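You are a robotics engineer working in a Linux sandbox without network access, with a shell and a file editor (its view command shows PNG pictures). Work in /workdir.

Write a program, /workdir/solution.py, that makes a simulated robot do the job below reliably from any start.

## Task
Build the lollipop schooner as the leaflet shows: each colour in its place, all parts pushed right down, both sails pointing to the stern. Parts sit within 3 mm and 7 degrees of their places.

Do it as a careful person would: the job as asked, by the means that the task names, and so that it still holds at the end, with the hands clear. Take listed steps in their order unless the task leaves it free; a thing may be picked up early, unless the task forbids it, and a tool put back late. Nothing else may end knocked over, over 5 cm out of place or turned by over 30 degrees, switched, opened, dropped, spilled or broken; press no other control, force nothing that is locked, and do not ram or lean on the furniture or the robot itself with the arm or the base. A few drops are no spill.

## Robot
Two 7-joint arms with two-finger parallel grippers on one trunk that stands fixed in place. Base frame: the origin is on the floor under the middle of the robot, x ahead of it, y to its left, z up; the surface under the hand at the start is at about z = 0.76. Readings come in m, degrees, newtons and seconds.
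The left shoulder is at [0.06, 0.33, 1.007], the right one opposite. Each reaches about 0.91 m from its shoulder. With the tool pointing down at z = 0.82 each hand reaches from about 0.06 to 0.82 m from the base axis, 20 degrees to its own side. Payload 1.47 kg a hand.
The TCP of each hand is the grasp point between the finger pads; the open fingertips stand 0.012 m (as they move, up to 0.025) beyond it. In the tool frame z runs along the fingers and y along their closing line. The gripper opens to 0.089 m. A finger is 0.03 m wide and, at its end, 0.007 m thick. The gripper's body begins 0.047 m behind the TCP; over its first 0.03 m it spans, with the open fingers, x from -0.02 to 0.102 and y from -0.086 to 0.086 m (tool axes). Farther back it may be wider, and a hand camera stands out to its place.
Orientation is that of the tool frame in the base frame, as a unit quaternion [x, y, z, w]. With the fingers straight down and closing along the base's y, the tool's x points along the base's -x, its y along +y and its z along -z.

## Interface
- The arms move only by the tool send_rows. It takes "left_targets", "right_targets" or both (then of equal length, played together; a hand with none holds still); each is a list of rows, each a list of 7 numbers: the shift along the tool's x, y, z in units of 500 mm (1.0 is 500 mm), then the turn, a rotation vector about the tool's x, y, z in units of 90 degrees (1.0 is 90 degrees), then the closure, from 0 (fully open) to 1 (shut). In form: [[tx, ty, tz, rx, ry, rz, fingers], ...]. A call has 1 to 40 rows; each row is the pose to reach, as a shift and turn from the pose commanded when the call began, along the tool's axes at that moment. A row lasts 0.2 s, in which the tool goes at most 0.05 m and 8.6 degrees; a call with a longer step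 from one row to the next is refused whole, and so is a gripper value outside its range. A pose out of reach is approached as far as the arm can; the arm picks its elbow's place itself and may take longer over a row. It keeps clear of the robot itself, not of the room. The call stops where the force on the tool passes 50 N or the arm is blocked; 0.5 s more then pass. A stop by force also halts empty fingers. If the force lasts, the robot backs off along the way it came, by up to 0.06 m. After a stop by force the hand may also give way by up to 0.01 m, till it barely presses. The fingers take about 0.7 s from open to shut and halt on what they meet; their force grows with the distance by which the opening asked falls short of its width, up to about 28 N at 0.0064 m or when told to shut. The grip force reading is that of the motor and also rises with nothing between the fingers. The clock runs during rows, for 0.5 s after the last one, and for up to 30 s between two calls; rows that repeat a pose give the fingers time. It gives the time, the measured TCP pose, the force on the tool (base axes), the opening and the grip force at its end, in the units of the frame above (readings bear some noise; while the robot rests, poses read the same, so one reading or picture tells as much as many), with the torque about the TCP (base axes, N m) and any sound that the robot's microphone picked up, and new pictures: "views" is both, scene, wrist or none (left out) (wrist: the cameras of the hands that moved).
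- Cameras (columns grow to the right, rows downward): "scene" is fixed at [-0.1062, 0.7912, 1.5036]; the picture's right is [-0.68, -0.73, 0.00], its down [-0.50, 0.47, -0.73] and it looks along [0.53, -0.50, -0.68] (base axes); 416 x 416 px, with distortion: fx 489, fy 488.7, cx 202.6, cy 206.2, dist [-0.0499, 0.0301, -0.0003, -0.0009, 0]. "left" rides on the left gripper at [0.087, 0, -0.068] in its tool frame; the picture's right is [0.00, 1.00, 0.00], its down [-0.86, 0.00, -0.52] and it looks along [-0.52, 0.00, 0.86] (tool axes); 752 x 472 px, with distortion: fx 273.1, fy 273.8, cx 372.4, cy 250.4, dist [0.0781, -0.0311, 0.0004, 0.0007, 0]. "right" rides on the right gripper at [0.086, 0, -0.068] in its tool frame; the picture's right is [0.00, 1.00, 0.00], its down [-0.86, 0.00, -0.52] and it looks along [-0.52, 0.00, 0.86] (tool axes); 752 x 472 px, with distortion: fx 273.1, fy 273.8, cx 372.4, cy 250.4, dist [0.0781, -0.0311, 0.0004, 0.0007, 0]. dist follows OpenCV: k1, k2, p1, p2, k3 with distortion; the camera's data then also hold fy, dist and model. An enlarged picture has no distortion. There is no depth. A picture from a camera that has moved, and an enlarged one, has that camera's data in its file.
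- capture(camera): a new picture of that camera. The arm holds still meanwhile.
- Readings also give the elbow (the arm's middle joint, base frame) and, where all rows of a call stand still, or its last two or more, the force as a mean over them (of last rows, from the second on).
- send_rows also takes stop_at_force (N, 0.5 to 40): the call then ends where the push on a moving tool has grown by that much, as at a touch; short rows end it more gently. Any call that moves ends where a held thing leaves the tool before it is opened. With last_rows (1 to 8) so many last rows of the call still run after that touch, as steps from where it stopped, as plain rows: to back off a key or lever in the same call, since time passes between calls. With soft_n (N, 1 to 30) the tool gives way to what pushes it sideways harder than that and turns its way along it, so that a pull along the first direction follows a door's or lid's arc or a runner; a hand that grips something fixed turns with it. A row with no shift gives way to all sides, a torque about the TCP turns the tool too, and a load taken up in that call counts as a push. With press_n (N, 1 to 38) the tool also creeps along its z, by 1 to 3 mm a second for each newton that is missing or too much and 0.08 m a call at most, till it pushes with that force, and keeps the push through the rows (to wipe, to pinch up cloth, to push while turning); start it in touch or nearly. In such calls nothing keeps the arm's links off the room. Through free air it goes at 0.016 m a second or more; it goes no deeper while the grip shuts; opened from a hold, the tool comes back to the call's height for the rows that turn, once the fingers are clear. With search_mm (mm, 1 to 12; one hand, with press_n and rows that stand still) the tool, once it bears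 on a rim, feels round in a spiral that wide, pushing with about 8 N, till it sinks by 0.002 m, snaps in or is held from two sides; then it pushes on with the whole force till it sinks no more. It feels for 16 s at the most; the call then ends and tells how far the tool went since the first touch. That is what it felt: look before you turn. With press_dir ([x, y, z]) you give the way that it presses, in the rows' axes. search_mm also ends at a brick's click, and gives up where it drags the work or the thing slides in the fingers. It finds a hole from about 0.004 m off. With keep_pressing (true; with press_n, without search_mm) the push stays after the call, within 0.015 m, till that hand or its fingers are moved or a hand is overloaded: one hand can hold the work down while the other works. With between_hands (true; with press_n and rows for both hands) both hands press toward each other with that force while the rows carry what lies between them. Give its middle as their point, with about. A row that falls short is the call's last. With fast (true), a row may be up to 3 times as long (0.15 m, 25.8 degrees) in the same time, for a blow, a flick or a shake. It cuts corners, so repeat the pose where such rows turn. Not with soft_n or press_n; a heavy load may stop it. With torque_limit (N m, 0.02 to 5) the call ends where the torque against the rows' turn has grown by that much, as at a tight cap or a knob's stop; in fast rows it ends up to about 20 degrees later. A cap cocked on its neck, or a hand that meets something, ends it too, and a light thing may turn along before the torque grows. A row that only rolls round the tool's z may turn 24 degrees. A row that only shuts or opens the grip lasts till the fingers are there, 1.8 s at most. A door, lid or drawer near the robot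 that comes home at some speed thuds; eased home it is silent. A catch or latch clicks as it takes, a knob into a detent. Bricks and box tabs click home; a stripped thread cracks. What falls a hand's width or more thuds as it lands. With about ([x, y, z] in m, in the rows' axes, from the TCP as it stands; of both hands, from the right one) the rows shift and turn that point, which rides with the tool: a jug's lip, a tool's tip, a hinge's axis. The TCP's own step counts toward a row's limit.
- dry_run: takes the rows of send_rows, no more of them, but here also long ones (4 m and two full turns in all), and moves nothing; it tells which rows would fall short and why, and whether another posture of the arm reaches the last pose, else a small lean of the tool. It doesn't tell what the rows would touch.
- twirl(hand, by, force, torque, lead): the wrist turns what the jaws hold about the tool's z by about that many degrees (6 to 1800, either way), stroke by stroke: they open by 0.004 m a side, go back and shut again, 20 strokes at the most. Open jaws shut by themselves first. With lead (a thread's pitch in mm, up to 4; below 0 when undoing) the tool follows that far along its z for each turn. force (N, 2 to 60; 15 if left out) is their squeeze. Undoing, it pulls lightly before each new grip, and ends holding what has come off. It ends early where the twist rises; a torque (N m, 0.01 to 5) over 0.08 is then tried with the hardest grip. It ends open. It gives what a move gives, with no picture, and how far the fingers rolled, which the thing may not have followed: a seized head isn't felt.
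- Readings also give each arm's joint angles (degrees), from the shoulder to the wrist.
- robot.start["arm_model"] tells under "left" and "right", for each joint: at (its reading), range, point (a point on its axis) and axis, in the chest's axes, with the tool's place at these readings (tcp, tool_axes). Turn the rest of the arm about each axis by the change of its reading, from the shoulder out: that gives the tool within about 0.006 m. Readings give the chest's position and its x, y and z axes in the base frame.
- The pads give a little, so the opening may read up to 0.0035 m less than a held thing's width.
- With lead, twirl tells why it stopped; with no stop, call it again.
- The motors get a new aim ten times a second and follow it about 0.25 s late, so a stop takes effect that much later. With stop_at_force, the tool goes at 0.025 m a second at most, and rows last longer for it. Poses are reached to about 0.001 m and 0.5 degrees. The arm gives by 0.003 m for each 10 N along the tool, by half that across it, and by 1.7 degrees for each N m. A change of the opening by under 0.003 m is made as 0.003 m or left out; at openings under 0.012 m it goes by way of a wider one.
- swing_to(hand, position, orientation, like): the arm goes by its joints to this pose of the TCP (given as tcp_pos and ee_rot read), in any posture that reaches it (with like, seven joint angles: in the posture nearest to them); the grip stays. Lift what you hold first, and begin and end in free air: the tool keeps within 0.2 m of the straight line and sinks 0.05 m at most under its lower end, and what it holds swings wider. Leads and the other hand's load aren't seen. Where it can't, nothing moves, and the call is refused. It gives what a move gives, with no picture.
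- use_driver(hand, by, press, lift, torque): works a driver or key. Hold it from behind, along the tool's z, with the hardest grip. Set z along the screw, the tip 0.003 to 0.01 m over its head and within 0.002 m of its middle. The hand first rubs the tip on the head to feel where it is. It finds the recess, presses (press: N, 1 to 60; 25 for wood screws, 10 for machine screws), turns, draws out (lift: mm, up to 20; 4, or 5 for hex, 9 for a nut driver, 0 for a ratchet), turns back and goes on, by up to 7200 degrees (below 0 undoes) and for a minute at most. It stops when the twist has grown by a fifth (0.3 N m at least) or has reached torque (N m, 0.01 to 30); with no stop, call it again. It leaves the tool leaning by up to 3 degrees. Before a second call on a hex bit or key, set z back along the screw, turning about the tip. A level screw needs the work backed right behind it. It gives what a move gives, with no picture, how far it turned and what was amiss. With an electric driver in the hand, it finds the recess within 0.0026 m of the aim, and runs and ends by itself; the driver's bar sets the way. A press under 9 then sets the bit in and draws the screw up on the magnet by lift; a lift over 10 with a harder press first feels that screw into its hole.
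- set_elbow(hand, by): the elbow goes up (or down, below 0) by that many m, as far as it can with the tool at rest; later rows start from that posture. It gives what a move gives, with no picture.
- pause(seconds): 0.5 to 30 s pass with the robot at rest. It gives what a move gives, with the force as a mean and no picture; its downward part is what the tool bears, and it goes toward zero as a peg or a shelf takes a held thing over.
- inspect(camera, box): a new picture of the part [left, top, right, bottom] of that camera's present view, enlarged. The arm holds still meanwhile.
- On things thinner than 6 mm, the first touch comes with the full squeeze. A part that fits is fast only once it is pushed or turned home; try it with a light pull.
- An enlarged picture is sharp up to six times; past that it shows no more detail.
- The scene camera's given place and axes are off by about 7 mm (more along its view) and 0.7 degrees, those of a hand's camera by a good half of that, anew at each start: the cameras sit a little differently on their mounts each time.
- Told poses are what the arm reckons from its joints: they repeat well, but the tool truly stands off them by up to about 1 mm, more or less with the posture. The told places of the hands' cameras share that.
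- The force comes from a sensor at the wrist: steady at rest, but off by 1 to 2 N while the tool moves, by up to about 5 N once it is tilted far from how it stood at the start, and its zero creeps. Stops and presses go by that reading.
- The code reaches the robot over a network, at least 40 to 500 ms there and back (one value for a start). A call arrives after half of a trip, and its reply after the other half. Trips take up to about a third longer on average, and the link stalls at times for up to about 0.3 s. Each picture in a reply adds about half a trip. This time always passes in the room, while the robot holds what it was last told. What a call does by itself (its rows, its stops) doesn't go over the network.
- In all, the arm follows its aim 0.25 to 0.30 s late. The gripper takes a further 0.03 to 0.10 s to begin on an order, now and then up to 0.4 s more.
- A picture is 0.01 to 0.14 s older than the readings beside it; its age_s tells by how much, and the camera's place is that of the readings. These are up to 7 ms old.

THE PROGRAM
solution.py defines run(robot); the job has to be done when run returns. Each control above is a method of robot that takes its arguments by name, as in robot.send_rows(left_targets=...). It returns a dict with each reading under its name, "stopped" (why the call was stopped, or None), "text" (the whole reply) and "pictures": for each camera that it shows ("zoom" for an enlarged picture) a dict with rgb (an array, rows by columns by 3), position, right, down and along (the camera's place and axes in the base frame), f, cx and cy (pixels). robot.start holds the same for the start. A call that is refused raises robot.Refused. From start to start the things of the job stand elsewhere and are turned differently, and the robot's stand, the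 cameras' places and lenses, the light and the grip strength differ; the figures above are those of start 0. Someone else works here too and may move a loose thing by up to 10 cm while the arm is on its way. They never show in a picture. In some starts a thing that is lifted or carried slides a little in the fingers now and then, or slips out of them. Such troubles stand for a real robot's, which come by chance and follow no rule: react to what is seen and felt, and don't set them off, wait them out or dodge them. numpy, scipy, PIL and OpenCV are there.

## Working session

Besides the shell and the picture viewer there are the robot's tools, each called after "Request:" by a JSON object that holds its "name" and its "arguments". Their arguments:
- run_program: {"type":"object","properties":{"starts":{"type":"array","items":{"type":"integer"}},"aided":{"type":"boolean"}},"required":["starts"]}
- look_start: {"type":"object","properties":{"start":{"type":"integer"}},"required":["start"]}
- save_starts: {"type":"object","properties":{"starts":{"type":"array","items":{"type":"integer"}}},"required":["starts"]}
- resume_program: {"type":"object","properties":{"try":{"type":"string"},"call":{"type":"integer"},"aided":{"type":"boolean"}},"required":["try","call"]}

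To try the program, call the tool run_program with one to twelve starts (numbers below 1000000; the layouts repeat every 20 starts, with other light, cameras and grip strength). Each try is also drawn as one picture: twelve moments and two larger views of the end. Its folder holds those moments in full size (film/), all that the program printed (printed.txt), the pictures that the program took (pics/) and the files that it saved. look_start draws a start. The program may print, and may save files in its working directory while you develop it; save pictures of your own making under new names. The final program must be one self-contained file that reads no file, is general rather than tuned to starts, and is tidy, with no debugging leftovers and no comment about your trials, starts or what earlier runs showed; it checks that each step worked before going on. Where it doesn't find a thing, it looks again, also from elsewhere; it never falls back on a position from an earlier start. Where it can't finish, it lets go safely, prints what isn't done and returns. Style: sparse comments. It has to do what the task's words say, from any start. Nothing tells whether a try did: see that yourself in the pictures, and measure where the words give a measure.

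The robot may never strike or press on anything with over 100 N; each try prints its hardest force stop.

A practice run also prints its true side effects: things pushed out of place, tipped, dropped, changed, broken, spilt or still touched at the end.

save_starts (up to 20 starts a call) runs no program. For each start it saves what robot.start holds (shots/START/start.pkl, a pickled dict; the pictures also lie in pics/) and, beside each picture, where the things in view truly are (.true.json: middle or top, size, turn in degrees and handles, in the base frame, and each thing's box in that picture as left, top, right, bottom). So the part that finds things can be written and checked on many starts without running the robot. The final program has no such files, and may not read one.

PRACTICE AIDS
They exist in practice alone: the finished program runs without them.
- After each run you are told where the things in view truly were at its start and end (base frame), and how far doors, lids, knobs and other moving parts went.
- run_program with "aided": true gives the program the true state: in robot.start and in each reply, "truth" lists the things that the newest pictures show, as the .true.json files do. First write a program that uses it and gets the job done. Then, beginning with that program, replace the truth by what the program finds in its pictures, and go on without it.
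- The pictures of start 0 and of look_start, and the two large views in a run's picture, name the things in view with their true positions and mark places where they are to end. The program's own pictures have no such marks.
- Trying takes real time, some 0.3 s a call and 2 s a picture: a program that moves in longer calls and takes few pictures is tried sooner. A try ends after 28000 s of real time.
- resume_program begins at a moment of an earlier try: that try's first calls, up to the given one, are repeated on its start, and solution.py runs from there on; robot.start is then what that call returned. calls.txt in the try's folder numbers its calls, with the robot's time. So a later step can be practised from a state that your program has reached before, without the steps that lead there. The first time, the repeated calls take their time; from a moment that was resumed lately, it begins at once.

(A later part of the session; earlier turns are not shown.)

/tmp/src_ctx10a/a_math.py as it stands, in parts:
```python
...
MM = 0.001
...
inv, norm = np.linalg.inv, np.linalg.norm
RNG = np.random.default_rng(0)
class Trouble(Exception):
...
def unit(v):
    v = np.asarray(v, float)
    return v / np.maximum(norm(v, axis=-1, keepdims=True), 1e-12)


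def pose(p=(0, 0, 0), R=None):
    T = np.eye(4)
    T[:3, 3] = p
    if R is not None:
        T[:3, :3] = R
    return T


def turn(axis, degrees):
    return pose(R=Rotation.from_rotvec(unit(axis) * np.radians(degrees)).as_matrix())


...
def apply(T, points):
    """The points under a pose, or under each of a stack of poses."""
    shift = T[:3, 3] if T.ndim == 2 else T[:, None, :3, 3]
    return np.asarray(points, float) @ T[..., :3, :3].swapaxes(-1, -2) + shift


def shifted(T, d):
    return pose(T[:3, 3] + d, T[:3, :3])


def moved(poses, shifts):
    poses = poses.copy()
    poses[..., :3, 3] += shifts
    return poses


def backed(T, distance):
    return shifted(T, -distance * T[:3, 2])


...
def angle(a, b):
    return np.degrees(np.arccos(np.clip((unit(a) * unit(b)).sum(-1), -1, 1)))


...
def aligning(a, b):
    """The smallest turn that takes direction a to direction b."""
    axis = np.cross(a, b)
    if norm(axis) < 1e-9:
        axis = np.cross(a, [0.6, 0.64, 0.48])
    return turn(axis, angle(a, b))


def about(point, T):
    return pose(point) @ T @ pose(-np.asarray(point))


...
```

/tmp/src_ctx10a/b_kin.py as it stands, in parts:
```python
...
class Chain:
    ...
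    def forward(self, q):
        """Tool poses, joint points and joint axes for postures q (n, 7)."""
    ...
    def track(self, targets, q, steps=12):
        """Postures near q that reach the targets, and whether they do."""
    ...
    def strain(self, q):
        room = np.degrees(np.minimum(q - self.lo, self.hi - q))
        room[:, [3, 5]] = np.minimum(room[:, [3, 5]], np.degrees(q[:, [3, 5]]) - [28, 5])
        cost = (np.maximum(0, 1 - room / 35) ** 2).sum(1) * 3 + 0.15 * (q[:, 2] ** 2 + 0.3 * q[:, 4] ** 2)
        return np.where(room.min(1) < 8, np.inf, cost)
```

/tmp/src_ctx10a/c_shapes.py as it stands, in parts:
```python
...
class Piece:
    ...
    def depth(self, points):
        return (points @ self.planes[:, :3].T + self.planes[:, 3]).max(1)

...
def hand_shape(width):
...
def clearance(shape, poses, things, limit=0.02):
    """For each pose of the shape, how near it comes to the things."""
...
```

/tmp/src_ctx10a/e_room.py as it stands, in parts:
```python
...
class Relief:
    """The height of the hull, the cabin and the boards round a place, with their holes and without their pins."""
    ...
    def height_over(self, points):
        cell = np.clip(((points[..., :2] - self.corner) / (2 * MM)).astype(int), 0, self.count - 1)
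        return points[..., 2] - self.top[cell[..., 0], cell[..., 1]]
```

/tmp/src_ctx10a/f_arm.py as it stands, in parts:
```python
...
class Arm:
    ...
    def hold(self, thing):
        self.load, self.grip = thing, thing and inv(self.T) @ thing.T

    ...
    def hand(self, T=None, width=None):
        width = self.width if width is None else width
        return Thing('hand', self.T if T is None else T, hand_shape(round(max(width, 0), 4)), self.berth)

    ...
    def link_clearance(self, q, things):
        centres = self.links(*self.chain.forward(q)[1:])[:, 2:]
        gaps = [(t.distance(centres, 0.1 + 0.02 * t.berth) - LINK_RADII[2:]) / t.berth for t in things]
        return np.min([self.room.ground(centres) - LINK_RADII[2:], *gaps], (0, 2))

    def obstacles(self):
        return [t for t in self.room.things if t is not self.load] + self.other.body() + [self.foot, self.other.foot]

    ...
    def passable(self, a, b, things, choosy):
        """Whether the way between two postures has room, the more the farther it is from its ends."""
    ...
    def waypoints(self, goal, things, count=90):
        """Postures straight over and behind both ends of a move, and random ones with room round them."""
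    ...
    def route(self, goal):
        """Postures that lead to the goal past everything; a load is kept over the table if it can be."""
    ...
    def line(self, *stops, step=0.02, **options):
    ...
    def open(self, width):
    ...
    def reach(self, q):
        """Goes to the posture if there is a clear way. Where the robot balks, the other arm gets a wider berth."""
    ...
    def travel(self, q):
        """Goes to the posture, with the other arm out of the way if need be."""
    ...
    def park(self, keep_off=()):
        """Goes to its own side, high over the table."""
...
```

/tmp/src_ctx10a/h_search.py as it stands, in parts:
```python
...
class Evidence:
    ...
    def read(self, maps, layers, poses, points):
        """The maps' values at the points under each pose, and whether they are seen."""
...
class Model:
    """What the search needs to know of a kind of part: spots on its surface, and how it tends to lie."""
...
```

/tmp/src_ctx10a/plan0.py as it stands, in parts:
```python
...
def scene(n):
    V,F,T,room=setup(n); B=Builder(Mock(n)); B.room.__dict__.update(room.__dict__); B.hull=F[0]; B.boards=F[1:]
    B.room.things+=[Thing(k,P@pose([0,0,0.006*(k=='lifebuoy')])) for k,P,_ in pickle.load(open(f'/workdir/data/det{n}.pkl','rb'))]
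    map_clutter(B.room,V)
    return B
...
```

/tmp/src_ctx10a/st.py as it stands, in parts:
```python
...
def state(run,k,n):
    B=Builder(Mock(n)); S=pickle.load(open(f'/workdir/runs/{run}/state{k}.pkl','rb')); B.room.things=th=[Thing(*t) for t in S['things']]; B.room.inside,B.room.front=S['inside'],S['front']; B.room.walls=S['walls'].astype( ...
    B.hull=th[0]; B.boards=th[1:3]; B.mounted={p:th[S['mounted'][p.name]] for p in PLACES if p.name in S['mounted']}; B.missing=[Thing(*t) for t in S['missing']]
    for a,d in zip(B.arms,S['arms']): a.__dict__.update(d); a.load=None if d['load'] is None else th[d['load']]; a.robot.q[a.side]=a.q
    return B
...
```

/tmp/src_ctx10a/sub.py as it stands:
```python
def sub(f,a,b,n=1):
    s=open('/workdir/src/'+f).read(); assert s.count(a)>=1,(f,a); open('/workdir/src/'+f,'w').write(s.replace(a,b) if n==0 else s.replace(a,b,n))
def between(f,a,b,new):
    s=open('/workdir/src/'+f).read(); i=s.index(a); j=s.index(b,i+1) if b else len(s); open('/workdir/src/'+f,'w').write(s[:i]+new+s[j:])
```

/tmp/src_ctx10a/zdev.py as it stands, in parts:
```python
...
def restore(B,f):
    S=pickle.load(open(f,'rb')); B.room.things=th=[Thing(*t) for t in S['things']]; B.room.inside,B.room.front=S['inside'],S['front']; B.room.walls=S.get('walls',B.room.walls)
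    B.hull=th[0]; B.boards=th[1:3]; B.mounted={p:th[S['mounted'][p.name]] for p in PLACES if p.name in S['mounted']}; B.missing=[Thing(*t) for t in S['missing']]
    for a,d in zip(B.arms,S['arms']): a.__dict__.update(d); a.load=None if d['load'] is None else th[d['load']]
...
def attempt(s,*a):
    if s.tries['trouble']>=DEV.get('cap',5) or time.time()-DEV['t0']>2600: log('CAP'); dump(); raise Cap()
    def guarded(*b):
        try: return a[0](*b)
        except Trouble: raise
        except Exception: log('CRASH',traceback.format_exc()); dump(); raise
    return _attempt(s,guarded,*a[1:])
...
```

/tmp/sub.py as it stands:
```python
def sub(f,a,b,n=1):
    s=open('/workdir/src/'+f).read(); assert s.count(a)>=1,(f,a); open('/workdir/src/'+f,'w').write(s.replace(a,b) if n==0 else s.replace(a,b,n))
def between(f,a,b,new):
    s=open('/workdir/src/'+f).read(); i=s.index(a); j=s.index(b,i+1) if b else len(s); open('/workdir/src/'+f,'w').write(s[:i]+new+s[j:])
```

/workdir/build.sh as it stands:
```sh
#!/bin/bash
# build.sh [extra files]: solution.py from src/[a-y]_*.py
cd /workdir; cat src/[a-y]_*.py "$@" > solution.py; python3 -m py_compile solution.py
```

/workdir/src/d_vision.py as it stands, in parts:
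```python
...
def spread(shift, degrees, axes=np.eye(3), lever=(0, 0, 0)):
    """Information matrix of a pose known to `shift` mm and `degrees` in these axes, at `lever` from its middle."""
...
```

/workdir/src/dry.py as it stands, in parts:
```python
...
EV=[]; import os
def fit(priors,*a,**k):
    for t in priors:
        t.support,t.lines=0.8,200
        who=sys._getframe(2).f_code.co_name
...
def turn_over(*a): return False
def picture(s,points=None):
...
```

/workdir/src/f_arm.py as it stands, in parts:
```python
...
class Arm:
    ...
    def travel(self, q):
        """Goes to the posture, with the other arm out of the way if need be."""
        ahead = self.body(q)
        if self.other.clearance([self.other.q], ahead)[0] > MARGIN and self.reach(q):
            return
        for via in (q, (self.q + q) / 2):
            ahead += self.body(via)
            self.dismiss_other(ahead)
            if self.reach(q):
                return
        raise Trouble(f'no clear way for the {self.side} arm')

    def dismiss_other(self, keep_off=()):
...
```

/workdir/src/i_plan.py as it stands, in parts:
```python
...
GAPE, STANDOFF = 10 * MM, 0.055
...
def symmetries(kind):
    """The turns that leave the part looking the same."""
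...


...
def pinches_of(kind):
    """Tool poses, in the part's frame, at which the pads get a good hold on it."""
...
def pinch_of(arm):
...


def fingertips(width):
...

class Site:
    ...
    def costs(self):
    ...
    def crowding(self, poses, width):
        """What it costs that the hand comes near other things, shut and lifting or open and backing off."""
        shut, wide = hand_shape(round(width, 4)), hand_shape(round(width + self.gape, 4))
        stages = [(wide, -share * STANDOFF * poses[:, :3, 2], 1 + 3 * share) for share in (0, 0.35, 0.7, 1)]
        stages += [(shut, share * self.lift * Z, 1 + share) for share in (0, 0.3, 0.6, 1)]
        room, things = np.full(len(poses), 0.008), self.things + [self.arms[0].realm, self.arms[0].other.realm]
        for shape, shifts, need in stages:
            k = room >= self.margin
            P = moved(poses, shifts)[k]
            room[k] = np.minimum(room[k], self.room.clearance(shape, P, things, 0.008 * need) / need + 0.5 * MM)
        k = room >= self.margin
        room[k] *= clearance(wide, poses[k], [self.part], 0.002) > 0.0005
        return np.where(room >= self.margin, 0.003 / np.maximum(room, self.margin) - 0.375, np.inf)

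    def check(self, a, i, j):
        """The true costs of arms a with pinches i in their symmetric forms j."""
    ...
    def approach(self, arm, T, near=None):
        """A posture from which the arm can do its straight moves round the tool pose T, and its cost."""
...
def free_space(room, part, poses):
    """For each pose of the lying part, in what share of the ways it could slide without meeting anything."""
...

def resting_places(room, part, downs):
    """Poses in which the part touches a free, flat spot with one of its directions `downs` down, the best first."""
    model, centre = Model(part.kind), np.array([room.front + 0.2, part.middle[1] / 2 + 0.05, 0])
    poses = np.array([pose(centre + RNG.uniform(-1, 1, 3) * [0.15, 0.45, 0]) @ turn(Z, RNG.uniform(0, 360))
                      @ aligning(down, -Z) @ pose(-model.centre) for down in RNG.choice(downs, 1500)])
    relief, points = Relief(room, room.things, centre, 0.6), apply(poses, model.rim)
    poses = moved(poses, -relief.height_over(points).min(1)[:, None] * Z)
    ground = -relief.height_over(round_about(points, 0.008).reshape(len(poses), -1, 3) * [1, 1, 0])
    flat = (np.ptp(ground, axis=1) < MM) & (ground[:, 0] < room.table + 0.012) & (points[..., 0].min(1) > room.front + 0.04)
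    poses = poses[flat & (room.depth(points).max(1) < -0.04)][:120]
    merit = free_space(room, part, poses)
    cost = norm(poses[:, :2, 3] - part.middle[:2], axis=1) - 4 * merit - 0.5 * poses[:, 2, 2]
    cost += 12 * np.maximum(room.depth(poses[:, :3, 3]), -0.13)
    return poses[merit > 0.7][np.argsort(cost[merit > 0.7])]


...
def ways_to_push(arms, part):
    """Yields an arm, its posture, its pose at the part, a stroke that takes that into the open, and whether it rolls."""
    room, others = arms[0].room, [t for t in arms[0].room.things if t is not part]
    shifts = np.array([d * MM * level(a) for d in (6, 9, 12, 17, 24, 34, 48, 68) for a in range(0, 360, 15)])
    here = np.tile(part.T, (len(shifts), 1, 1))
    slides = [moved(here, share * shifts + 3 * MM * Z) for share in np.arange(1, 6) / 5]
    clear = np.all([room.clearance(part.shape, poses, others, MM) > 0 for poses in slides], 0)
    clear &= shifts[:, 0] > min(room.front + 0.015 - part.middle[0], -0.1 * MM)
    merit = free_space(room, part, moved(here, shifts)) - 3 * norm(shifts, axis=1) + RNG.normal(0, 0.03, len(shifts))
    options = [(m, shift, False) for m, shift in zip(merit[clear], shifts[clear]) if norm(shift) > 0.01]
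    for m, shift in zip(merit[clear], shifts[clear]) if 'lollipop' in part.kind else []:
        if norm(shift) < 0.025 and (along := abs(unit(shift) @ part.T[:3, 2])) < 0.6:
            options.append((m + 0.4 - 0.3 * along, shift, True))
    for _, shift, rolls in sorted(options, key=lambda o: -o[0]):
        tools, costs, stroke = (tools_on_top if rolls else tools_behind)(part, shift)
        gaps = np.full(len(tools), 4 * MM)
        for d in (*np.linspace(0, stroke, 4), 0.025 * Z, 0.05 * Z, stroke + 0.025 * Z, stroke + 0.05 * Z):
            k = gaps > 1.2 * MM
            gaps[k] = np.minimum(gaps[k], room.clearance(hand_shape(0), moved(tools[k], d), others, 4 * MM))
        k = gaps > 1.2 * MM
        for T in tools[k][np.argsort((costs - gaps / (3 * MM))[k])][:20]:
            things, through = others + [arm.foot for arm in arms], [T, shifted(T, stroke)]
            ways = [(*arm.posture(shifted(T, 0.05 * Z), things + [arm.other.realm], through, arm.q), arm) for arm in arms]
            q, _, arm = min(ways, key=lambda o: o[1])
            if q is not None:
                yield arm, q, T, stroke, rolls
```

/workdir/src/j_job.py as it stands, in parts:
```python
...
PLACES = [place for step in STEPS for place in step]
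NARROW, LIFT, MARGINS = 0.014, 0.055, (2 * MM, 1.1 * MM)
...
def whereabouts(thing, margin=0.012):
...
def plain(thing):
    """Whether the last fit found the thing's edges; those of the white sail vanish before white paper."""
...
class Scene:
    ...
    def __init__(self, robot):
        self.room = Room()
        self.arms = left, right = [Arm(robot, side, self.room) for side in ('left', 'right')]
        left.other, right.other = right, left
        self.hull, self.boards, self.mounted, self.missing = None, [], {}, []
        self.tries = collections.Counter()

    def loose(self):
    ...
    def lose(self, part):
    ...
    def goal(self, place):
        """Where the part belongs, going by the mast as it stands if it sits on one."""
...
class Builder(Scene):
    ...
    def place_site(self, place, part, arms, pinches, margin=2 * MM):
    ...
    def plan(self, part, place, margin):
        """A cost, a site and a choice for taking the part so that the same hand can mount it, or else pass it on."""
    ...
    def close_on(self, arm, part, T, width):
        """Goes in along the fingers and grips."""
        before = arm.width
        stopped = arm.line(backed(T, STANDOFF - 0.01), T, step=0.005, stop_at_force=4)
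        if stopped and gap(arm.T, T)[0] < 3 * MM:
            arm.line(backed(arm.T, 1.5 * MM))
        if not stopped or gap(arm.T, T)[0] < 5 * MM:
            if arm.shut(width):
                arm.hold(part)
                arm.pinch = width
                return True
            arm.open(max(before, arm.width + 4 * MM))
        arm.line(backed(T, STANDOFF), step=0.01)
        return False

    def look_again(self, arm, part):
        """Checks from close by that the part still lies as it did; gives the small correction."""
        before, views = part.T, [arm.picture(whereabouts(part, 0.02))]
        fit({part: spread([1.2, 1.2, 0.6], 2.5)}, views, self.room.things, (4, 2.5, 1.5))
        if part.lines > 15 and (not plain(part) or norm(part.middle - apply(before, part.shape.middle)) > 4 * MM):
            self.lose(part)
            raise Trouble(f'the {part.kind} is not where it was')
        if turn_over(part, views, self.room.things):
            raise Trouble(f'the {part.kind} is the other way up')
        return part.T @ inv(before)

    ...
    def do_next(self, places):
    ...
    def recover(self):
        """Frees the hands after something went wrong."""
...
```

View /workdir/v/a.png

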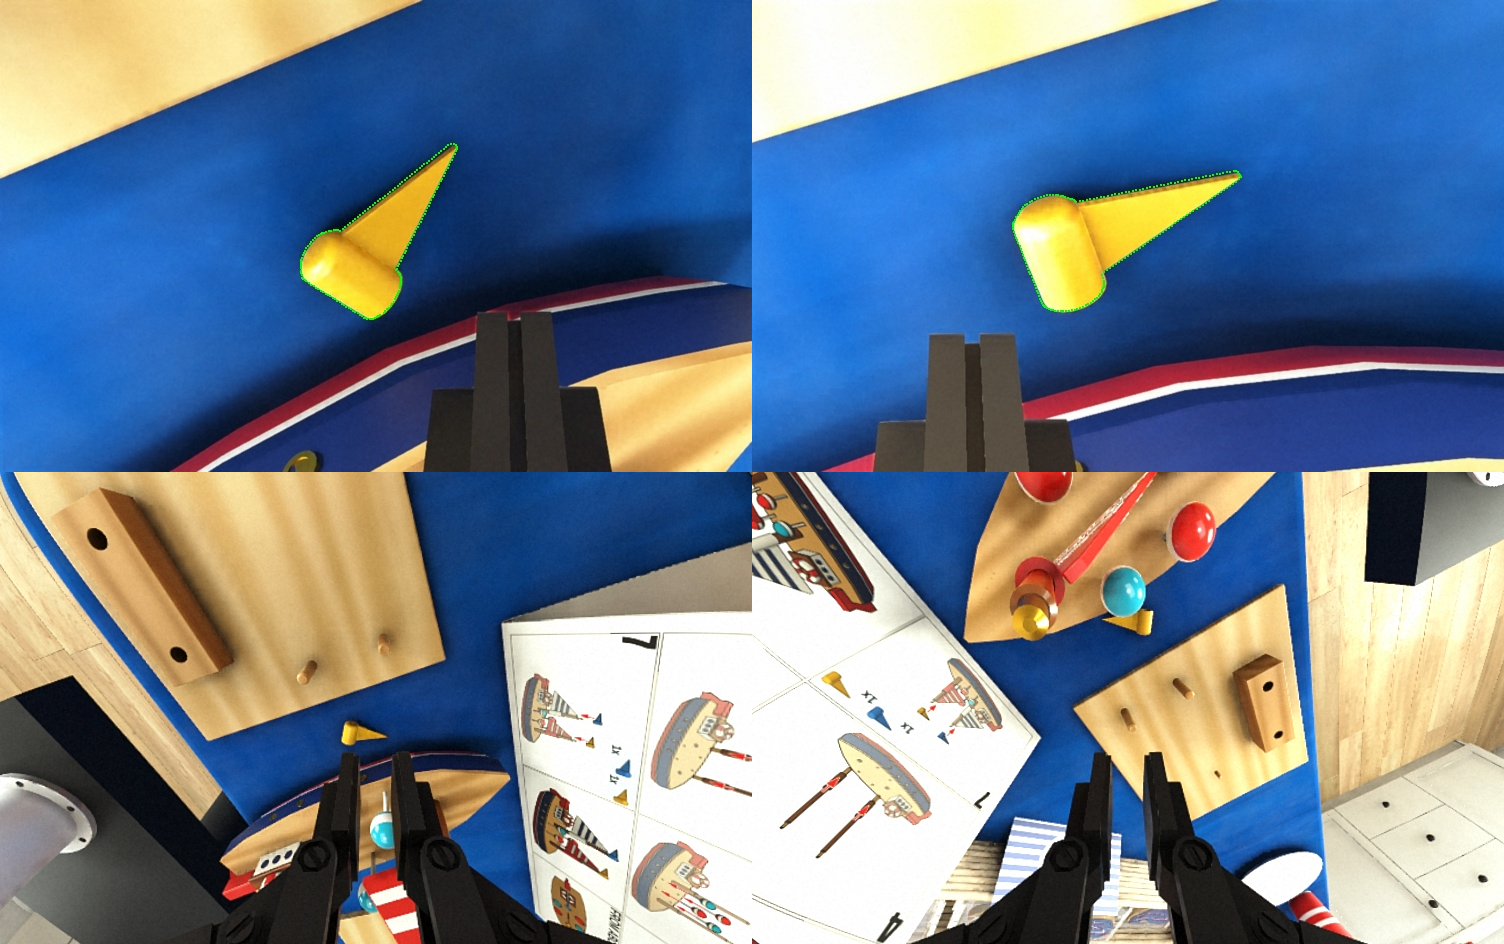

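```bash
cd /workdir && export OMP_NUM_THREADS=1 OPENBLAS_NUM_THREADS=1 && ./build.sh && cat > /tmp/c3.py <<'E'
exec(open('/workdir/src/st.py').read())
B=state('045_start120',643,20); part=B.loose()[0]; place=PLACES[-1]
print(part.kind,part.middle*1e3)
t0=time.time(); c,site,ch=B.plan(part,place,MARGINS[1]); print(c,time.time()-t0)
a=ch.arm; T=ch.poses[0]; q=site.approach(a,T,a.q)[0]; th=a.obstacles()
print(np.degrees(a.q).round(),np.degrees(q).round(),a.other.T[:3,3]*1e3)
a.width=ch.width+site.gape
for qq in (a.q,q):
    T=a.chain.forward(qq)[0]; print('  tcp',T[0,:3,3]*1e3,'z',T[0,:3,2]*10,'hand',B.room.clearance(a.hand().shape,T,th)*1e3,'links',a.link_clearance([qq],th)*1e3)
print('  line',(a.clearance(np.linspace(a.q,q,25),th)*1e3).round())
for k in range(3): t0=time.time(); print('  route',len(a.route(q)),round(time.time()-t0,1))
T=a.chain.forward(q)[0][0]
for way in (Z,-T[:3,2]):
    P=np.array([shifted(T,d*way) for d in (0.01,0.02,0.04,0.08,0.13,0.19)]); Q,ok=a.chain.track(P,np.tile(q,(6,1))); print(ok,a.clearance(Q,th)*1e3,a.chain.strain(Q))
E
python3 /tmp/c3.py; cat src/b_kin.py; sed -n '1,400p' src/c_shapes.py | grep -n "^def \|^class \|    def "
```

```text
yellow pennant [486.3 326.  764.7]
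8.749121253201938 3.3503315448760986
[  64.  -10.  -14.  143.  -50.   72. -150.] [ 108.   30. -113.  160.   99.   43.   65.] [ 359.1 -501.4 1140.1]
  tcp [384.2 181.  919.5] z [ 4.2  5.9 -6.9] hand [18.1] links [23.1]
  tcp [437.2 350.1 835.4] z [ 5.3 -2.6 -8.1] hand [20.] links [23.1]
  line [ 18.   0.   0.   0.   0.   0.   0.   0.  -1.  -9. -17. -25. -32. -38. -40. -27. -14.  -0.   0.   0.   0.   0.   0.   5.  20.]
  route 0 7.9
  route 0 8.1
  route 0 7.8
[ True  True  True  True  True  True] [20. 20. 20. 20. 20. 20.] [1.3 1.3 1.3 1.3 1.3 1.5]
[ True  True  True  True  True  True] [20. 20. 20. 20. 20. 20.] [1.3 1.4 1.6 2.  2.9 inf]


# ---------------------------------------------------------------- arm kinematics

def spins(axis, a):
    """Rotation matrices about the y (1) or z (2) axis."""
    R = np.zeros(a.shape + (3, 3))
    i, j = (axis + 1) % 3, (axis + 2) % 3
    R[..., axis, axis] = 1
    R[..., i, i] = R[..., j, j] = np.cos(a)
    R[..., j, i] = np.sin(a)
    R[..., i, j] = -R[..., j, i]
    return R


def wrap(a):
    return (a + np.pi) % (2 * np.pi) - np.pi


class Chain:
    """A seven-joint arm whose axes alternate between z and y when all joints are at zero."""

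    def __init__(self, model, chest):
        self.at = np.radians(model['at'])
        self.lo, self.hi = np.radians(model['range']).T
        self.points = apply(chest, model['point'])
        self.axes = unit(np.array(model['axis']) @ chest[:3, :3].T)
        self.tool = chest @ pose(model['tcp'], Rotation.from_matrix(np.array(model['tool_axes']).T).as_matrix())
        self.skews = [np.cross(np.eye(3), a) for a in self.axes]
        T, points, axes = (a[0] for a in self.forward(np.zeros(7)))
        self.signs = np.sign(axes.sum(1))
        self.shoulder, self.rest = points[1], T[:3, :3]
        self.upper, self.lower, self.hand = points[3] - points[1], points[5] - points[3], T[:3, 3] - points[5]

    def forward(self, q):
        """Tool poses, joint points and joint axes for postures q (n, 7)."""
        q = np.atleast_2d(q) - self.at
        R, t = np.broadcast_to(np.eye(3), (len(q), 3, 3)), np.zeros((len(q), 3))
        points, axes = np.empty((len(q), 7, 3)), np.empty((len(q), 7, 3))
        for i, K in enumerate(self.skews):
            points[:, i], axes[:, i] = R @ self.points[i] + t, R @ self.axes[i]
            R = R @ (np.eye(3) + np.sin(q[:, i, None, None]) * K + (1 - np.cos(q[:, i, None, None])) * (K @ K))
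            t = points[:, i] - R @ self.points[i]
        T = np.zeros((len(q), 4, 4))
        T[:, :3, :3], T[:, :3, 3], T[:, 3, 3] = R @ self.tool[:3, :3], R @ self.tool[:3, 3] + t, 1
        return T, points, axes

    def track(self, targets, q, steps=12):
        """Postures near q that reach the targets, and whether they do."""
        q = np.array(q, float)
        for k in range(steps + 1):
            T, points, axes = self.forward(q)
            D = targets[:, :3, :3] @ T[:, :3, :3].transpose(0, 2, 1)
            e = np.hstack([targets[:, :3, 3] - T[:, :3, 3], 0.3 * Rotation.from_matrix(D).as_rotvec()])
            size = norm(e, axis=1)
            if k == steps or size.max() < 1e-4:
                return q, size < 1e-3
            J = np.concatenate([np.cross(axes, T[:, None, :3, 3] - points), 0.3 * axes], 2)
            e *= np.minimum(1, 0.15 / np.maximum(size, 1e-9))[:, None]
            A = J.transpose(0, 2, 1) @ J + 2e-4 * np.eye(6)
            q = np.clip(q + (J @ np.linalg.solve(A, e[..., None]))[..., 0], self.lo, self.hi)

    def postures(self, T, step=5):
        """The postures that reach T, sampled over the last joint, with their strain, easiest first."""
        q7 = np.radians(np.arange(-170, 170.1, step))
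        R6 = T[:3, :3] @ self.rest.T @ spins(2, -q7)
        w = T[:3, 3] - R6 @ self.hand - self.shoulder
        a, b = norm(self.upper), norm(self.lower)
        bend = ((w * w).sum(1) - a * a - b * b) / (2 * a * b)
        ok = np.abs(bend) < 1
        q7, R6, w, bend = q7[ok], R6[ok], w[ok], np.arccos(bend[ok])
        q4 = bend + np.arctan2(self.upper[0], self.upper[2]) - np.arctan2(self.lower[0], self.lower[2])
        R4, n = spins(1, q4), unit(w)
        v = self.upper + R4 @ self.lower
        base = spins(2, np.arctan2(n[:, 1], n[:, 0])) @ spins(1, np.arccos(n[:, 2]) - np.arctan2(v[:, 0], v[:, 2]))
        a5, a6 = (base @ R4)[:, :, 2], R6[:, :, 1]
        C = (a5 * n).sum(1) * (a6 * n).sum(1)
        A, B = (a5 * a6).sum(1) - C, (np.cross(n, a5) * a6).sum(1)
        c = -C / np.maximum(np.hypot(A, B), 1e-9)
        k = np.tile(np.flatnonzero(np.abs(c) < 1), 2)
        if not len(k):
            return np.zeros((0, 7)), np.zeros(0)
        swivel = wrap(np.arctan2(B, A)[k] + np.repeat([1, -1], len(k) // 2) * np.arccos(c[k]))
        R3 = Rotation.from_rotvec(n[k] * swivel[:, None]).as_matrix() @ base[k]
        W = (R3 @ R4[k]).transpose(0, 2, 1) @ R6[k]
        q = np.column_stack([np.arctan2(R3[:, 1, 2], R3[:, 0, 2]), np.arccos(np.clip(R3[:, 2, 2], -1, 1)),
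                             np.arctan2(R3[:, 2, 1], -R3[:, 2, 0]), q4[k], np.arctan2(-W[:, 0, 1], W[:, 1, 1]),
                             np.arctan2(-W[:, 2, 0], W[:, 2, 2]), q7[k]])
        other = np.column_stack([wrap(q[:, 0] + np.pi), -q[:, 1], wrap(q[:, 2] + np.pi), q[:, 3:]])
        q, swivel = np.vstack([q, other]) * self.signs, np.tile(swivel, 2)
        strain = self.strain(q) + (swivel / 0.9) ** 2
        order = np.argsort(strain)
        order = order[strain[order] < 8]
        return q[order], strain[order]

    def strain(self, q):
        room = np.degrees(np.minimum(q - self.lo, self.hi - q))
        room[:, [3, 5]] = np.minimum(room[:, [3, 5]], np.degrees(q[:, [3, 5]]) - [28, 5])
        cost = (np.maximum(0, 1 - room / 35) ** 2).sum(1) * 3 + 0.15 * (q[:, 2] ** 2 + 0.3 * q[:, 4] ** 2)
        return np.where(room.min(1) < 8, np.inf, cost)
8:def bounds(points):
13:def outside(points, solid):
19:class Piece:
22:    def __init__(self, points, colour, rough=False):
30:    def depth(self, points):
33:    def edges(self, spacing):
46:    def skin(self, spacing, rng):
54:def thin_out(points, cell):
58:class Shape:
59:    def __init__(self, pieces, grain=2.0, round_=False):
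65:    def edges(self):
69:    def skin(self):
81:    def cloud(self):
86:    def distance(self, points, limit):
99:    def cast(self, origin, rays, far, colour):
101:        def passing(index, middle, radius):
118:def lathe(profile, x=0, y=0, sides=24):
124:def rod(r, z0, z1, x=0, y=0, sides=24):
128:def plate(outline, half):
132:def bevelled(xs, ys, zs, r):
137:def hole(r, x, y, z):
146:def hull_shape():
149:    def ring(z, k=1.0, j=1.0):
158:def rudder_shape():
164:def cabin_shape():
172:def buoy_shape():
179:def mast_shape():
185:def lollipop_shape(colour):
186:    def zone(a, b, n):
193:def sail_shape(foot, colour, stripe):
194:    def strip(z0, z1):
203:def pennant_shape(colour):
209:def board_shape(fittings):
213:def lollipop_board():
218:def rigging_board():
224:def tip_reach(width):
230:def hand_shape(width):
247:def ball_shape(radius):
265:class Thing:
268:    def __init__(self, kind, T, shape=None, berth=1):
273:    def middle(self):
276:    def distance(self, points, limit):
279:    def cast(self, origin, rays, far, colour):
283:def clearance(shape, poses, things, limit=0.02):
```

```bash
cd /workdir && export OMP_NUM_THREADS=1 OPENBLAS_NUM_THREADS=1 && cat >> /tmp/c3.py <<'E'
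T=a.chain.forward(a.q)[0][0]
for way in (Z,-T[:3,2]):
    P=np.array([shifted(T,d*way) for d in (0.01,0.02,0.04,0.08,0.13,0.19)]); Q,ok=a.chain.track(P,np.tile(a.q,(6,1))); print(ok,a.clearance(Q,th)*1e3,a.chain.strain(Q),np.degrees(Q[-1]).round())
print(np.degrees(a.chain.hi),np.degrees(a.chain.lo))
W=a.waypoints(q,th); print(len(W), sum(a.passable(a.q,w,th,False) for w in W), sum(a.passable(w,q,th,False) for w in W))
print('park',a.park(),np.degrees(a.q).round()); print(len(a.route(q)))
E
sed -i 's/^for k in range(3): t0.*//' /tmp/c3.py; python3 /tmp/c3.py | tail -5; sed -n '222,295p' src/c_shapes.py
```

```text
[ True  True  True  True  True  True] [20. 20. 20. 20. 20. 20.] [0.3 0.3 0.3 0.4 0.4 0.4] [  73.   -7.   -2.  118.  -36.   99. -153.]
[175. 118. 175. 181. 175. 178. 175.] [-175. -116. -175.   -3. -175.  -95. -175.]
70 26 24
park True [  -2.  -27.  -20.  116.   -9.   90. -110.]
4


def tip_reach(width):
    """How far the fingertips stand beyond the TCP."""
    return (np.sqrt(55 ** 2 - (width / MM / 2 - 8.9) ** 2) - 31.2) * MM


@functools.lru_cache(256)
def hand_shape(width):
    w, tip = width / MM / 2, tip_reach(width) / MM
    rough = [box((-23, 23), (-49, 49), (-46,)) + box((-39, 39), (-53, 53), (-150,)),
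             lathe([(44, -150), (54, -180), (50, -250)], sides=8),
             box((-57, -30), (-19, 19), (-122, -77)), box((70, 112), (-17, 17), (-100, -60)),
             box((30, 40), (-10, 10), (-135, -105)) + box((80, 95), (-10, 10), (-98, -80))]
    pieces = [Piece(points, ANY, True) for points in rough]
    for s in (-1, 1):
        pieces += [Piece(box((-15.5, 15.5), (s * (w + 2), s * (w + 7)), (tip - 41, tip)), DARK),
                   Piece(box((-15, 15), (s * w, s * (w + 2)), (tip - 39, tip - 0.7)), DARK),
                   Piece(box((-9, 9), (s * (w + 7), s * (w + 14)), (tip - 42, tip - 12)), DARK, True),
                   Piece(box((-16, 16), (s * (w + 2), s * (w + 19)), (tip - 40,))
                         + box((-16, 16), (s * (10 + w / 2), s * (w + 48)), (-50, -72)), DARK, True)]
    return Shape(pieces, 3)


@functools.cache
def ball_shape(radius):
    profile = [(radius / MM * np.cos(t), radius / MM * np.sin(t)) for t in np.radians([-80, -40, 0, 40, 80])]
    return Shape([Piece(lathe(profile, sides=8), ANY, True)], 40)


SHAPES = {
    'hull': hull_shape(), 'lollipop board': lollipop_board(), 'rigging board': rigging_board(),
    'rudder': rudder_shape(), 'cabin': cabin_shape(), 'lifebuoy': buoy_shape(), 'mast': mast_shape(),
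    'red lollipop': lollipop_shape(RED), 'teal lollipop': lollipop_shape(TEAL),
    'white sail': sail_shape(92, WHITE, NAVY), 'red sail': sail_shape(72, RED, WHITE),
    'blue pennant': pennant_shape(BLUE), 'yellow pennant': pennant_shape(YELLOW)}

SEATS = {
    'hull': [],
    'lollipop board': [('lollipop', (75, y, 68)) for y in (-90, -30, 30, 90)] + [('rudder', (-45, -95, 42))],
    'rigging board': [('mast', (-70, y, 27)) for y in (19, -56)] + [('sail', (x, -100, 0)) for x in (10, 75)]}


class Thing:
    """A shape at a pose. Gaps to it have to be `berth` times as wide as to other things."""

    def __init__(self, kind, T, shape=None, berth=1):
        self.kind, self.T, self.shape, self.berth = kind, T, shape or SHAPES[kind], berth
        self.support = self.lines = 0

    @property
    def middle(self):
        return apply(self.T, self.shape.middle)

    def distance(self, points, limit):
        return self.shape.distance(apply(inv(self.T), points), limit)

    def cast(self, origin, rays, far, colour):
        return self.shape.cast(apply(inv(self.T), origin), rays @ self.T[:3, :3], far, colour)


def clearance(shape, poses, things, limit=0.02):
    """For each pose of the shape, how near it comes to the things."""
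    best, middles = np.full(len(poses), limit), apply(poses, [shape.middle])[:, 0]
    for thing in things:
        reach = limit * thing.berth
        k = np.flatnonzero(norm(middles - thing.middle, axis=1) < shape.radius + thing.shape.radius + reach)
        for solid, points in ((thing.shape, shape.corners), (shape, thing.shape.cloud)):
            k = k[best[k] > 0]
            if len(k):
                D = inv(thing.T) @ poses[k]
                gaps = solid.distance(apply(D if points is shape.corners else inv(D), points), reach)
                best[k] = np.minimum(best[k], gaps.min(1) / thing.berth)
    return best
```

```bash
cd /workdir && export OMP_NUM_THREADS=1 OPENBLAS_NUM_THREADS=1 && cat > /tmp/c4.py <<'E'
exec(open('/workdir/src/st.py').read())
B=state('045_start130',97,30); a=B.arms[0]; part=a.load; place=PLACES[1]
site=B.place_site(place,part,[a],pinch_of(a),MM)
print(site.lift,site.costs()[0,0],site.rough,site.strain,inv(a.grip)[:3,3]*1e3)
j=np.arange(2); print(site.check(0*j,0*j,j),site.extra)
for k in j:
    T=site.poses[0,k]; print(T[:3,3]*1e3,T[:3,0],site.approach(a,T,a.q))
    for d in (0,0.02,0.055): print(' clear',B.room.clearance(hand_shape(0.047),backed(T,d)[None],site.things)*1e3,B.room.clearance(hand_shape(0.047),backed(T,d)[None],[a.realm,a.other.realm])*1e3,clearance(hand_shape(0.047),T[None],[site.part])*1e3)
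E
python3 /tmp/c4.py
```

```text
0.027 [0. 0.] [[0. 0.]] [[ 0.  0. inf]] [-8.1 -1.9 37.8]
[inf inf] [[inf inf]]
[495.7 330.4 847.7] [-0. -1. -0.] (array([ 1.1,  0. , -1.1,  2.3,  0. ,  0.8, -1.7]), np.float64(0.5249855645363932))
 clear [15.8] [20.] [0.4]
 clear [20.] [20.] [0.4]
 clear [20.] [20.] [0.4]
[498.8 314.1 847.7] [ 0.  1. -0.] (array([ 1.3,  0.1, -1.2,  2.3,  0.1,  0.8,  1.5]), np.float64(0.5841323519369588))
 clear [15.8] [20.] [0.4]
 clear [20.] [20.] [0.4]
 clear [20.] [20.] [0.4]
```

```bash
cd /workdir && export OMP_NUM_THREADS=1 OPENBLAS_NUM_THREADS=1 && cp -r src /tmp/src_ctx11a && python3 - <<'E'
exec(open('/workdir/src/sub.py').read())
sub('f_arm.py',"""            if self.reach(q):
                return
        raise Trouble(f'no clear way for the {self.side} arm')""","""            if self.reach(q):
                return
        if not (self.park() and self.reach(q)):
            raise Trouble(f'no clear way for the {self.side} arm')""")
sub('j_job.py',"""                arm.hold(part)
                arm.pinch = width
""","""                part.T = shifted(part.T, arm.T[:3, 1] * ((arm.T - T)[:3, 3] @ arm.T[:3, 1]))
                arm.hold(part)
                arm.pinch = width
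""")
sub('i_plan.py',"[self.part], 0.002) > 0.0005","[self.part], 0.002) > 0.0003")
between('j_job.py',"        before, views = part.T, [arm.picture(whereabouts(part, 0.02))]","        if turn_over(part, views, self.room.things):\n            raise","""        before, middle, views = part.T, part.middle, [arm.picture(whereabouts(part, 0.02))]
        fit({part: spread([1.2, 1.2, 0.6], 2.5)}, views, self.room.things, (4, 2.5, 1.5))
        confirmed = part.support > 0.25 and any(norm(middle - spot) < 4 * MM for spot in self.doubted)
        if part.lines > 15 and (not (plain(part) or confirmed) or norm(part.middle - middle) > 4 * MM):
            self.doubted.append(middle)
            self.lose(part)
            raise Trouble(f'the {part.kind} is not where it was')
""")
sub('j_job.py',"        self.tries = collections.Counter()\n","        self.tries, self.doubted = collections.Counter(), []\n")
E
cat > src/drop.py <<'E'
# a part is dropped somewhere on its way: can the planner get it back?
exec(open('/workdir/src/dry.py').read().split("if __name__=='__main__':\n  for n")[0])
def settle(B,p,T):
    others=[t for t in B.room.things if t is not p]
    return B.room.clearance(p.shape,shifted(T,1.5*MM*Z)[None],others,MM)[0]>0
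def drag(s,p):
    for arm,q,T,shift,w in ways_to_push(s.arms,p,*([s.tries[p.kind]] if ways_to_push.__code__.co_argcount>2 else [])):
        shift=shift/2 if w else shift-3*MM*unit(shift)
        EV.append(('ROLL' if w else 'PUSH')+':'+p.kind[:3]+p.kind.split()[-1][0]+str(round(norm(shift)*1e3))); arm.open(0); arm.travel(q)
        c=apply(p.T,Model(p.kind).centre); a=RNG.normal(0,min(30,norm(shift)*1e3)*(0.02/p.shape.radius)**0.7); T0=p.T
        for f in np.linspace(0.1,1,10):
            for g in (1,0.5,0):
                T=shifted(about(c,turn(Z,a*f*g))@T0,shift*f)
                if settle(s,p,T): p.T=T; break
        return True
    return False
Builder.push=drag
def set_down(s,arm,_f=Builder.set_down):
    p=arm.load; _f(s,arm); m=Model(p.kind)
    down=-p.T[2,:3]; planes=ConvexHull(p.shape.corners-m.centre).equations
    for _ in range(30): down=planes[(planes[:,:3]@down/planes[:,3]).argmin(),:3]
    c=apply(p.T,m.centre); p.T=about(c,aligning(p.T[:3,:3]@down,-Z))@p.T
    p.T=shifted(p.T,-Z*Relief(s.room,s.room.things,c,0.2).height_over(apply(p.T,m.rim)).min())
Builder.set_down=set_down
def case(seed):
    g=np.random.default_rng(seed); n=20+seed%20; B=scene(n); r=B.arms[0].robot; r.B=B; i=g.integers(len(PLACES))
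    for p in PLACES[:i]:
        t=next(t for t in B.loose() if t.kind==p.kind); t.T=B.goal(p); B.mounted[p]=t
    place=PLACES[i]; part=next(t for t in B.loose() if t.kind==place.kind); m=Model(part.kind); a,b=part.middle,B.goal(place)[:3,3]
    rel=Relief(B.room,[t for t in B.room.things if t is not part],b,0.6)
    for _ in range(3000):
        c=a+(b-a)*g.uniform(0.3,1)+g.normal(0,0.04,3)
        T=pose(c)@turn(Z,g.uniform(0,360))@aligning(m.rests[g.integers(1000)],-Z)@pose(-m.centre); P=apply(T,m.rim); h=rel.height_over(P); T=shifted(T,-Z*h.min()); P=apply(T,m.rim)
        low=P[P[:,2]<P[:,2].min()+MM]
        if rel.height_over(low).max()<1.5*MM and settle(B,part,T) and c[0]>B.room.front+0.02 and B.room.depth(P).max()<0: break
    part.T=T
    for a in B.arms: a.open(NARROW); a.line(shifted(a.T,Z*(0.76+0.38-a.T[2,3])),step=0.045)
    for t in B.loose():
        if t is not part and t.kind==part.kind: B.room.things.remove(t)
    return B,part,place
if __name__=='__main__':
  for seed in map(int,sys.argv[1:]):
    B,part,place=case(seed); EV.clear(); t0=time.time(); at=apply(inv(B.hull.T),part.middle)*1e3; tilt=angle(part.T[:3,2],Z)
    for k in range(9):
        if sum(e[0]=='[' for e in EV)>2 or place in B.mounted: break
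        try:
            if any(a.load for a in B.arms): B.recover()
            B.do_next([place])
        except Trouble as e: EV.append(f'[{e}]')
    print(seed,'ok  ' if place in B.mounted else 'FAIL',part.kind,at.round(),round(tilt),'cpu',round(time.time()-t0),' '.join(e for e in EV if e[:2] not in('1v','ga')),flush=True)
E
./build.sh; cat > dp.sh <<'E'
export OMP_NUM_THREADS=1 OPENBLAS_NUM_THREADS=1
python3 src/drop.py $1 > /tmp/dp1.txt 2>&1 & python3 src/drop.py $2 > /tmp/dp2.txt 2>&1; wait; cat /tmp/dp1.txt /tmp/dp2.txt
E
timeout 570 bash dp.sh "$(seq 0 19)" "$(seq 20 39)" || cat /tmp/dp1.txt /tmp/dp2.txt
```

```text
0 ok   blue pennant [ 22.  71. -27.] 90 cpu 11 PASS_ON
1 ok   teal lollipop [ 42. -13.   9.] 80 cpu 22 ROLL:teal24
2 ok   red sail [ 106. -100.  -44.] 90 cpu 8 PASS_ON
3 ok   red sail [139. -94. -44.] 90 cpu 6 PASS_ON
4 ok   white sail [ -78. -131.  -44.] 90 cpu 6 PASS_ON
5 ok   red lollipop [  25. -126.  -13.] 161 cpu 22 SET_DOWN
6 ok   red lollipop [129. 111. -41.] 80 cpu 11 
7 ok   yellow pennant [ -96. -168.  -45.] 90 cpu 17 PASS_ON
8 ok   white sail [  59. -114.  -45.] 90 cpu 26 PUSH:whis17 PUSH:whis12 PUSH:whis12 PUSH:whis12 PUSH:whis12 PUSH:whis12 PASS_ON
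9 ok   red lollipop [19. 12.  9.] 80 cpu 7 
10 ok   red sail [-110.  102.  -44.] 90 cpu 7 PASS_ON
11 ok   cabin [ 14.  93. -24.] 85 cpu 10 PASS_ON
12 ok   teal lollipop [116. -98. -41.] 80 cpu 7 
13 ok   blue pennant [-46. -33.   7.] 18 cpu 4 
14 ok   cabin [-152.  -99.  -33.] 0 cpu 2 
15 ok   yellow pennant [-221.   23.  -36.] 90 cpu 6 PASS_ON
16 ok   teal lollipop [108. 103. -42.] 80 cpu 41 
17 ok   white sail [-68. 100. -44.] 90 cpu 9 PUSH:whis68 PASS_ON
18 ok   blue pennant [-275.  -35.  -37.] 90 cpu 11 PASS_ON
19 ok   teal lollipop [ 83. -14.   9.] 80 cpu 7 
20 ok   blue pennant [ 33. 145. -36.] 90 cpu 10 PASS_ON
21 ok   mast [ 10.  87. -44.] 92 cpu 2 
22 ok   red sail [135.  64.   6.] 90 cpu 13 PASS_ON
23 ok   rudder [75.  6.  6.] 84 cpu 3 
24 ok   mast [-38. -89. -43.] 92 cpu 5 
25 ok   teal lollipop [ 106. -163.  -42.] 80 cpu 11 
26 ok   blue pennant [ -53. -253.  -36.] 90 cpu 10 PASS_ON
27 ok   rudder [145.  91. -44.] 84 cpu 11 PASS_ON
28 ok   red lollipop [-121. -141.  -42.] 80 cpu 15 SET_DOWN
29 ok   yellow pennant [ 88. -99. -45.] 90 cpu 12 PASS_ON
30 ok   cabin [157. -68. -32.] 149 cpu 8 PASS_ON
31 ok   teal lollipop [106. 131. -42.] 80 cpu 14 
32 ok   blue pennant [-215.  -42.  -37.] 90 cpu 13 PASS_ON
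33 ok   blue pennant [-113.  -15.    7.] 18 cpu 11 PASS_ON
34 ok   rudder [-145.  -93.  -30.] 113 cpu 6 PASS_ON
35 ok   cabin [50. 27. 20.] 85 cpu 2 
36 ok   mast [-149.  -30.    7.] 92 cpu 16 
37 ok   lifebuoy [-28. -80. -44.] 180 cpu 7 
38 ok   mast [ -51. -110.  -43.] 92 cpu 3 
39 ok   yellow pennant [-167.   41.  -45.] 90 cpu 10 PASS_ON
```

```bash
cd /workdir && export OMP_NUM_THREADS=1 OPENBLAS_NUM_THREADS=1 && python3 - <<'E'
exec(open('/workdir/src/sub.py').read())
sub('i_plan.py',"def resting_places(room, part, downs):",'''def access(room, part, shifts):
    """For each shift of the lying part, how freely a hand could then get at it (0 to 1)."""
    pinches, others = pinches_of(part.kind), [t for t in room.things if t is not part]
    i, j = (RNG.integers(count, size=3000) for count in (len(pinches.tools), len(symmetries(part.kind))))
    tools, widths = part.T @ symmetries(part.kind)[j] @ pinches.tools[i], pinches.widths[i]
    floor, count = apply(part.T, part.shape.corners)[:, 2].min(), np.zeros(len(shifts))
    ways = [(T, w) for T, w in zip(tools, widths) if angle(T[:3, 2], -Z) < 40 and apply(T, fingertips(w))[:, 2].min() > floor]
    for T, width in ways[:24]:
        poses = moved(np.tile(T, (len(shifts), 1, 1)), shifts + 2 * MM * Z)
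        count += room.clearance(hand_shape(round(width + GAPE, 4)), poses, others, 3 * MM) > 2 * MM
    return 1 - np.exp(-count / 4)


def resting_places(room, part, downs):''')
between('i_plan.py',"    merit = free_space(room, part, moved(here, shifts)) - 3","        if norm(shift) < 0.025 and (along","""    shifts, here = shifts[clear], here[clear]
    merit = free_space(room, part, moved(here, shifts)) + 0.7 * access(room, part, shifts) - 3 * norm(shifts, axis=1)
    merit += RNG.normal(0, 0.03, len(shifts))
    options = [(m, shift, False) for m, shift in zip(merit, shifts) if norm(shift) > 0.01]
    for m, shift in zip(merit, shifts) if 'lollipop' in part.kind else []:
""")
sub('i_plan.py',"(6, 9, 12, 17, 24, 34, 48, 68)","(6, 9, 12, 17, 24, 34, 48, 68, 96)")
sub('i_plan.py',"for share in np.arange(1, 6) / 5]","for share in np.arange(1, 8) / 7]")
sub('i_plan.py',"np.linspace(0, stroke, 4)","np.linspace(0, stroke, 4 + int(norm(stroke) / 0.025))")
sub('drop.py',"g.uniform(0.3,1)+g.normal(0,0.04,3)","g.uniform(0.3 if seed<40 else 0.65,1)+g.normal(0,0.04 if seed<40 else 0.03,3)")
E
./build.sh; cat > /tmp/c5.py <<'E'
exec(open('/workdir/src/st.py').read())
B=state('045_start120',643,20); part=B.loose()[0]
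part.T=shifted(part.T,np.array([0.025,0.002,0]))
for k in range(3):
    t0=time.time(); arm,q,T,stroke,rolls=next(ways_to_push(B.arms,part)); print(stroke*1e3,time.time()-t0,access(B.room,part,np.array([0*Z,stroke])))
E
python3 /tmp/c5.py; timeout 500 bash dp.sh "8 $(seq 40 69)" "$(seq 70 99)" || cat /tmp/dp1.txt /tmp/dp2.txt
```

```text
[-14.5   3.9   0. ] 3.8326892852783203 [0.  0.2]
[-71.   0.   0.] 2.5652098655700684 [0.2 1. ]
[13.   7.5  0. ] 2.3096890449523926 [0.2 0.5]
8 ok   white sail [  59. -114.  -45.] 90 cpu 10 PUSH:whis48 PASS_ON
40 ok   teal lollipop [  32. -121.  -41.] 80 cpu 4 
41 ok   red lollipop [ -20. -109.  -42.] 80 cpu 9 
42 ok   cabin [-38.  20.  18.] 157 cpu 6 PASS_ON
43 ok   teal lollipop [182.  -2. -41.] 80 cpu 20 
44 ok   red lollipop [41. -7.  9.] 80 cpu 7 
45 ok   yellow pennant [ 87.  98. -45.] 90 cpu 9 PASS_ON
46 ok   teal lollipop [ 42. 124. -41.] 80 cpu 6 
47 ok   cabin [64.  1. 18.] 157 cpu 8 PASS_ON
48 ok   cabin [-9. 18. 18.] 157 cpu 7 PASS_ON
49 ok   rudder [47. 28. 18.] 62 cpu 4 
50 ok   red sail [ 16. 105. -44.] 90 cpu 15 PUSH:reds24 PASS_ON
51 ok   mast [ 71. -32.   7.] 92 cpu 5 
52 ok   yellow pennant [-83. -84. -45.] 90 cpu 55 PASS_ON
53 ok   white sail [-29. -79. -39.] 130 cpu 16 PASS_ON
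54 ok   mast [209. -50. -34.] 92 cpu 5 
55 FAIL yellow pennant [ 26. -14.   5.] 90 cpu 58 [the yellow pennant cannot be taken] [the yellow pennant cannot be taken] [the yellow pennant cannot be taken]
56 ok   mast [ 61.  61. -44.] 92 cpu 8 PASS_ON
57 ok   rudder [  25. -128.  -23.] 180 cpu 6 PASS_ON
58 ok   teal lollipop [162.  55. -42.] 80 cpu 31 
59 FAIL red sail [37. 23.  6.] 90 cpu 8 [the red sail cannot be taken] [the red sail cannot be taken] [the red sail cannot be taken]
60 ok   lifebuoy [ -34. -170.  -44.] 180 cpu 4 
61 ok   red lollipop [-36. -35.   9.] 80 cpu 11 
62 ok   red lollipop [ 43.  69. -42.] 80 cpu 10 ROLL:redl24
63 ok   red lollipop [ 25. -23.  38.] 161 cpu 28 SET_DOWN
64 ok   teal lollipop [60. 24.  9.] 80 cpu 9 
65 ok   lifebuoy [ -14. -126.  -44.] 180 cpu 4 
70 ok   red lollipop [72. 21.  9.] 80 cpu 30 ROLL:redl6
71 ok   yellow pennant [ 75. -63. -27.] 90 cpu 29 PASS_ON
72 FAIL yellow pennant [ -5. -28.   5.] 90 cpu 69 [the yellow pennant cannot be taken] [the yellow pennant cannot be taken] [the yellow pennant cannot be taken]
73 ok   red sail [-10. -95. -44.] 90 cpu 6 PASS_ON
74 ok   lifebuoy [-101.   66.  -30.] 90 cpu 4 
75 ok   red lollipop [ 72. -25.  38.] 161 cpu 20 SET_DOWN
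76 ok   teal lollipop [ 39. -23.   9.] 80 cpu 9 
77 ok   rudder [ 33. -14.   6.] 84 cpu 4 
78 ok   white sail [ -61. -101.  -44.] 90 cpu 11 PUSH:whis34 PASS_ON
79 ok   cabin [-2. -5. 20.] 85 cpu 5 
80 ok   blue pennant [-40.  88. -45.] 90 cpu 10 PASS_ON
81 ok   rudder [-186.  -67.  -35.] 84 cpu 2 
82 ok   white sail [-10.  72. -45.] 90 cpu 20 SET_DOWN PASS_ON
83 ok   white sail [24. 16. 48.] 1 cpu 8 
84 ok   red lollipop [  30. -104.  -42.] 80 cpu 6 
85 ok   white sail [-19.  94.  -1.] 1 cpu 2 
86 FAIL yellow pennant [80.  3. 11.] 180 cpu 123 [the yellow pennant cannot be taken] [the yellow pennant cannot be taken] [the yellow pennant cannot be taken]
87 ok   red lollipop [ 96. 120. -42.] 80 cpu 15 
```

```bash
cd /workdir && pkill -f drop.py; grep -n "^43[7-9] \|^44[0-2] " runs/045_start120/calls.txt; cat > hook.py <<'E'
restore(B,'/workdir/runs/045_start120/state439.pkl'); DEV['B']=B
n=len(B.mounted)
for k in range(8):
    B.attempt(B.work)
    if len(B.mounted)>n: break
print('mounted',n,len(B.mounted))
E
./build.sh src/zdev.py
```

```text
437:437 842.9 s swing_to
438:438 844.8 s swing_to
439:439 846.7 s send_rows
440:440 848.6 s send_rows
441:441 849.7 s send_rows
442:442 852.7 s swing_to
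```

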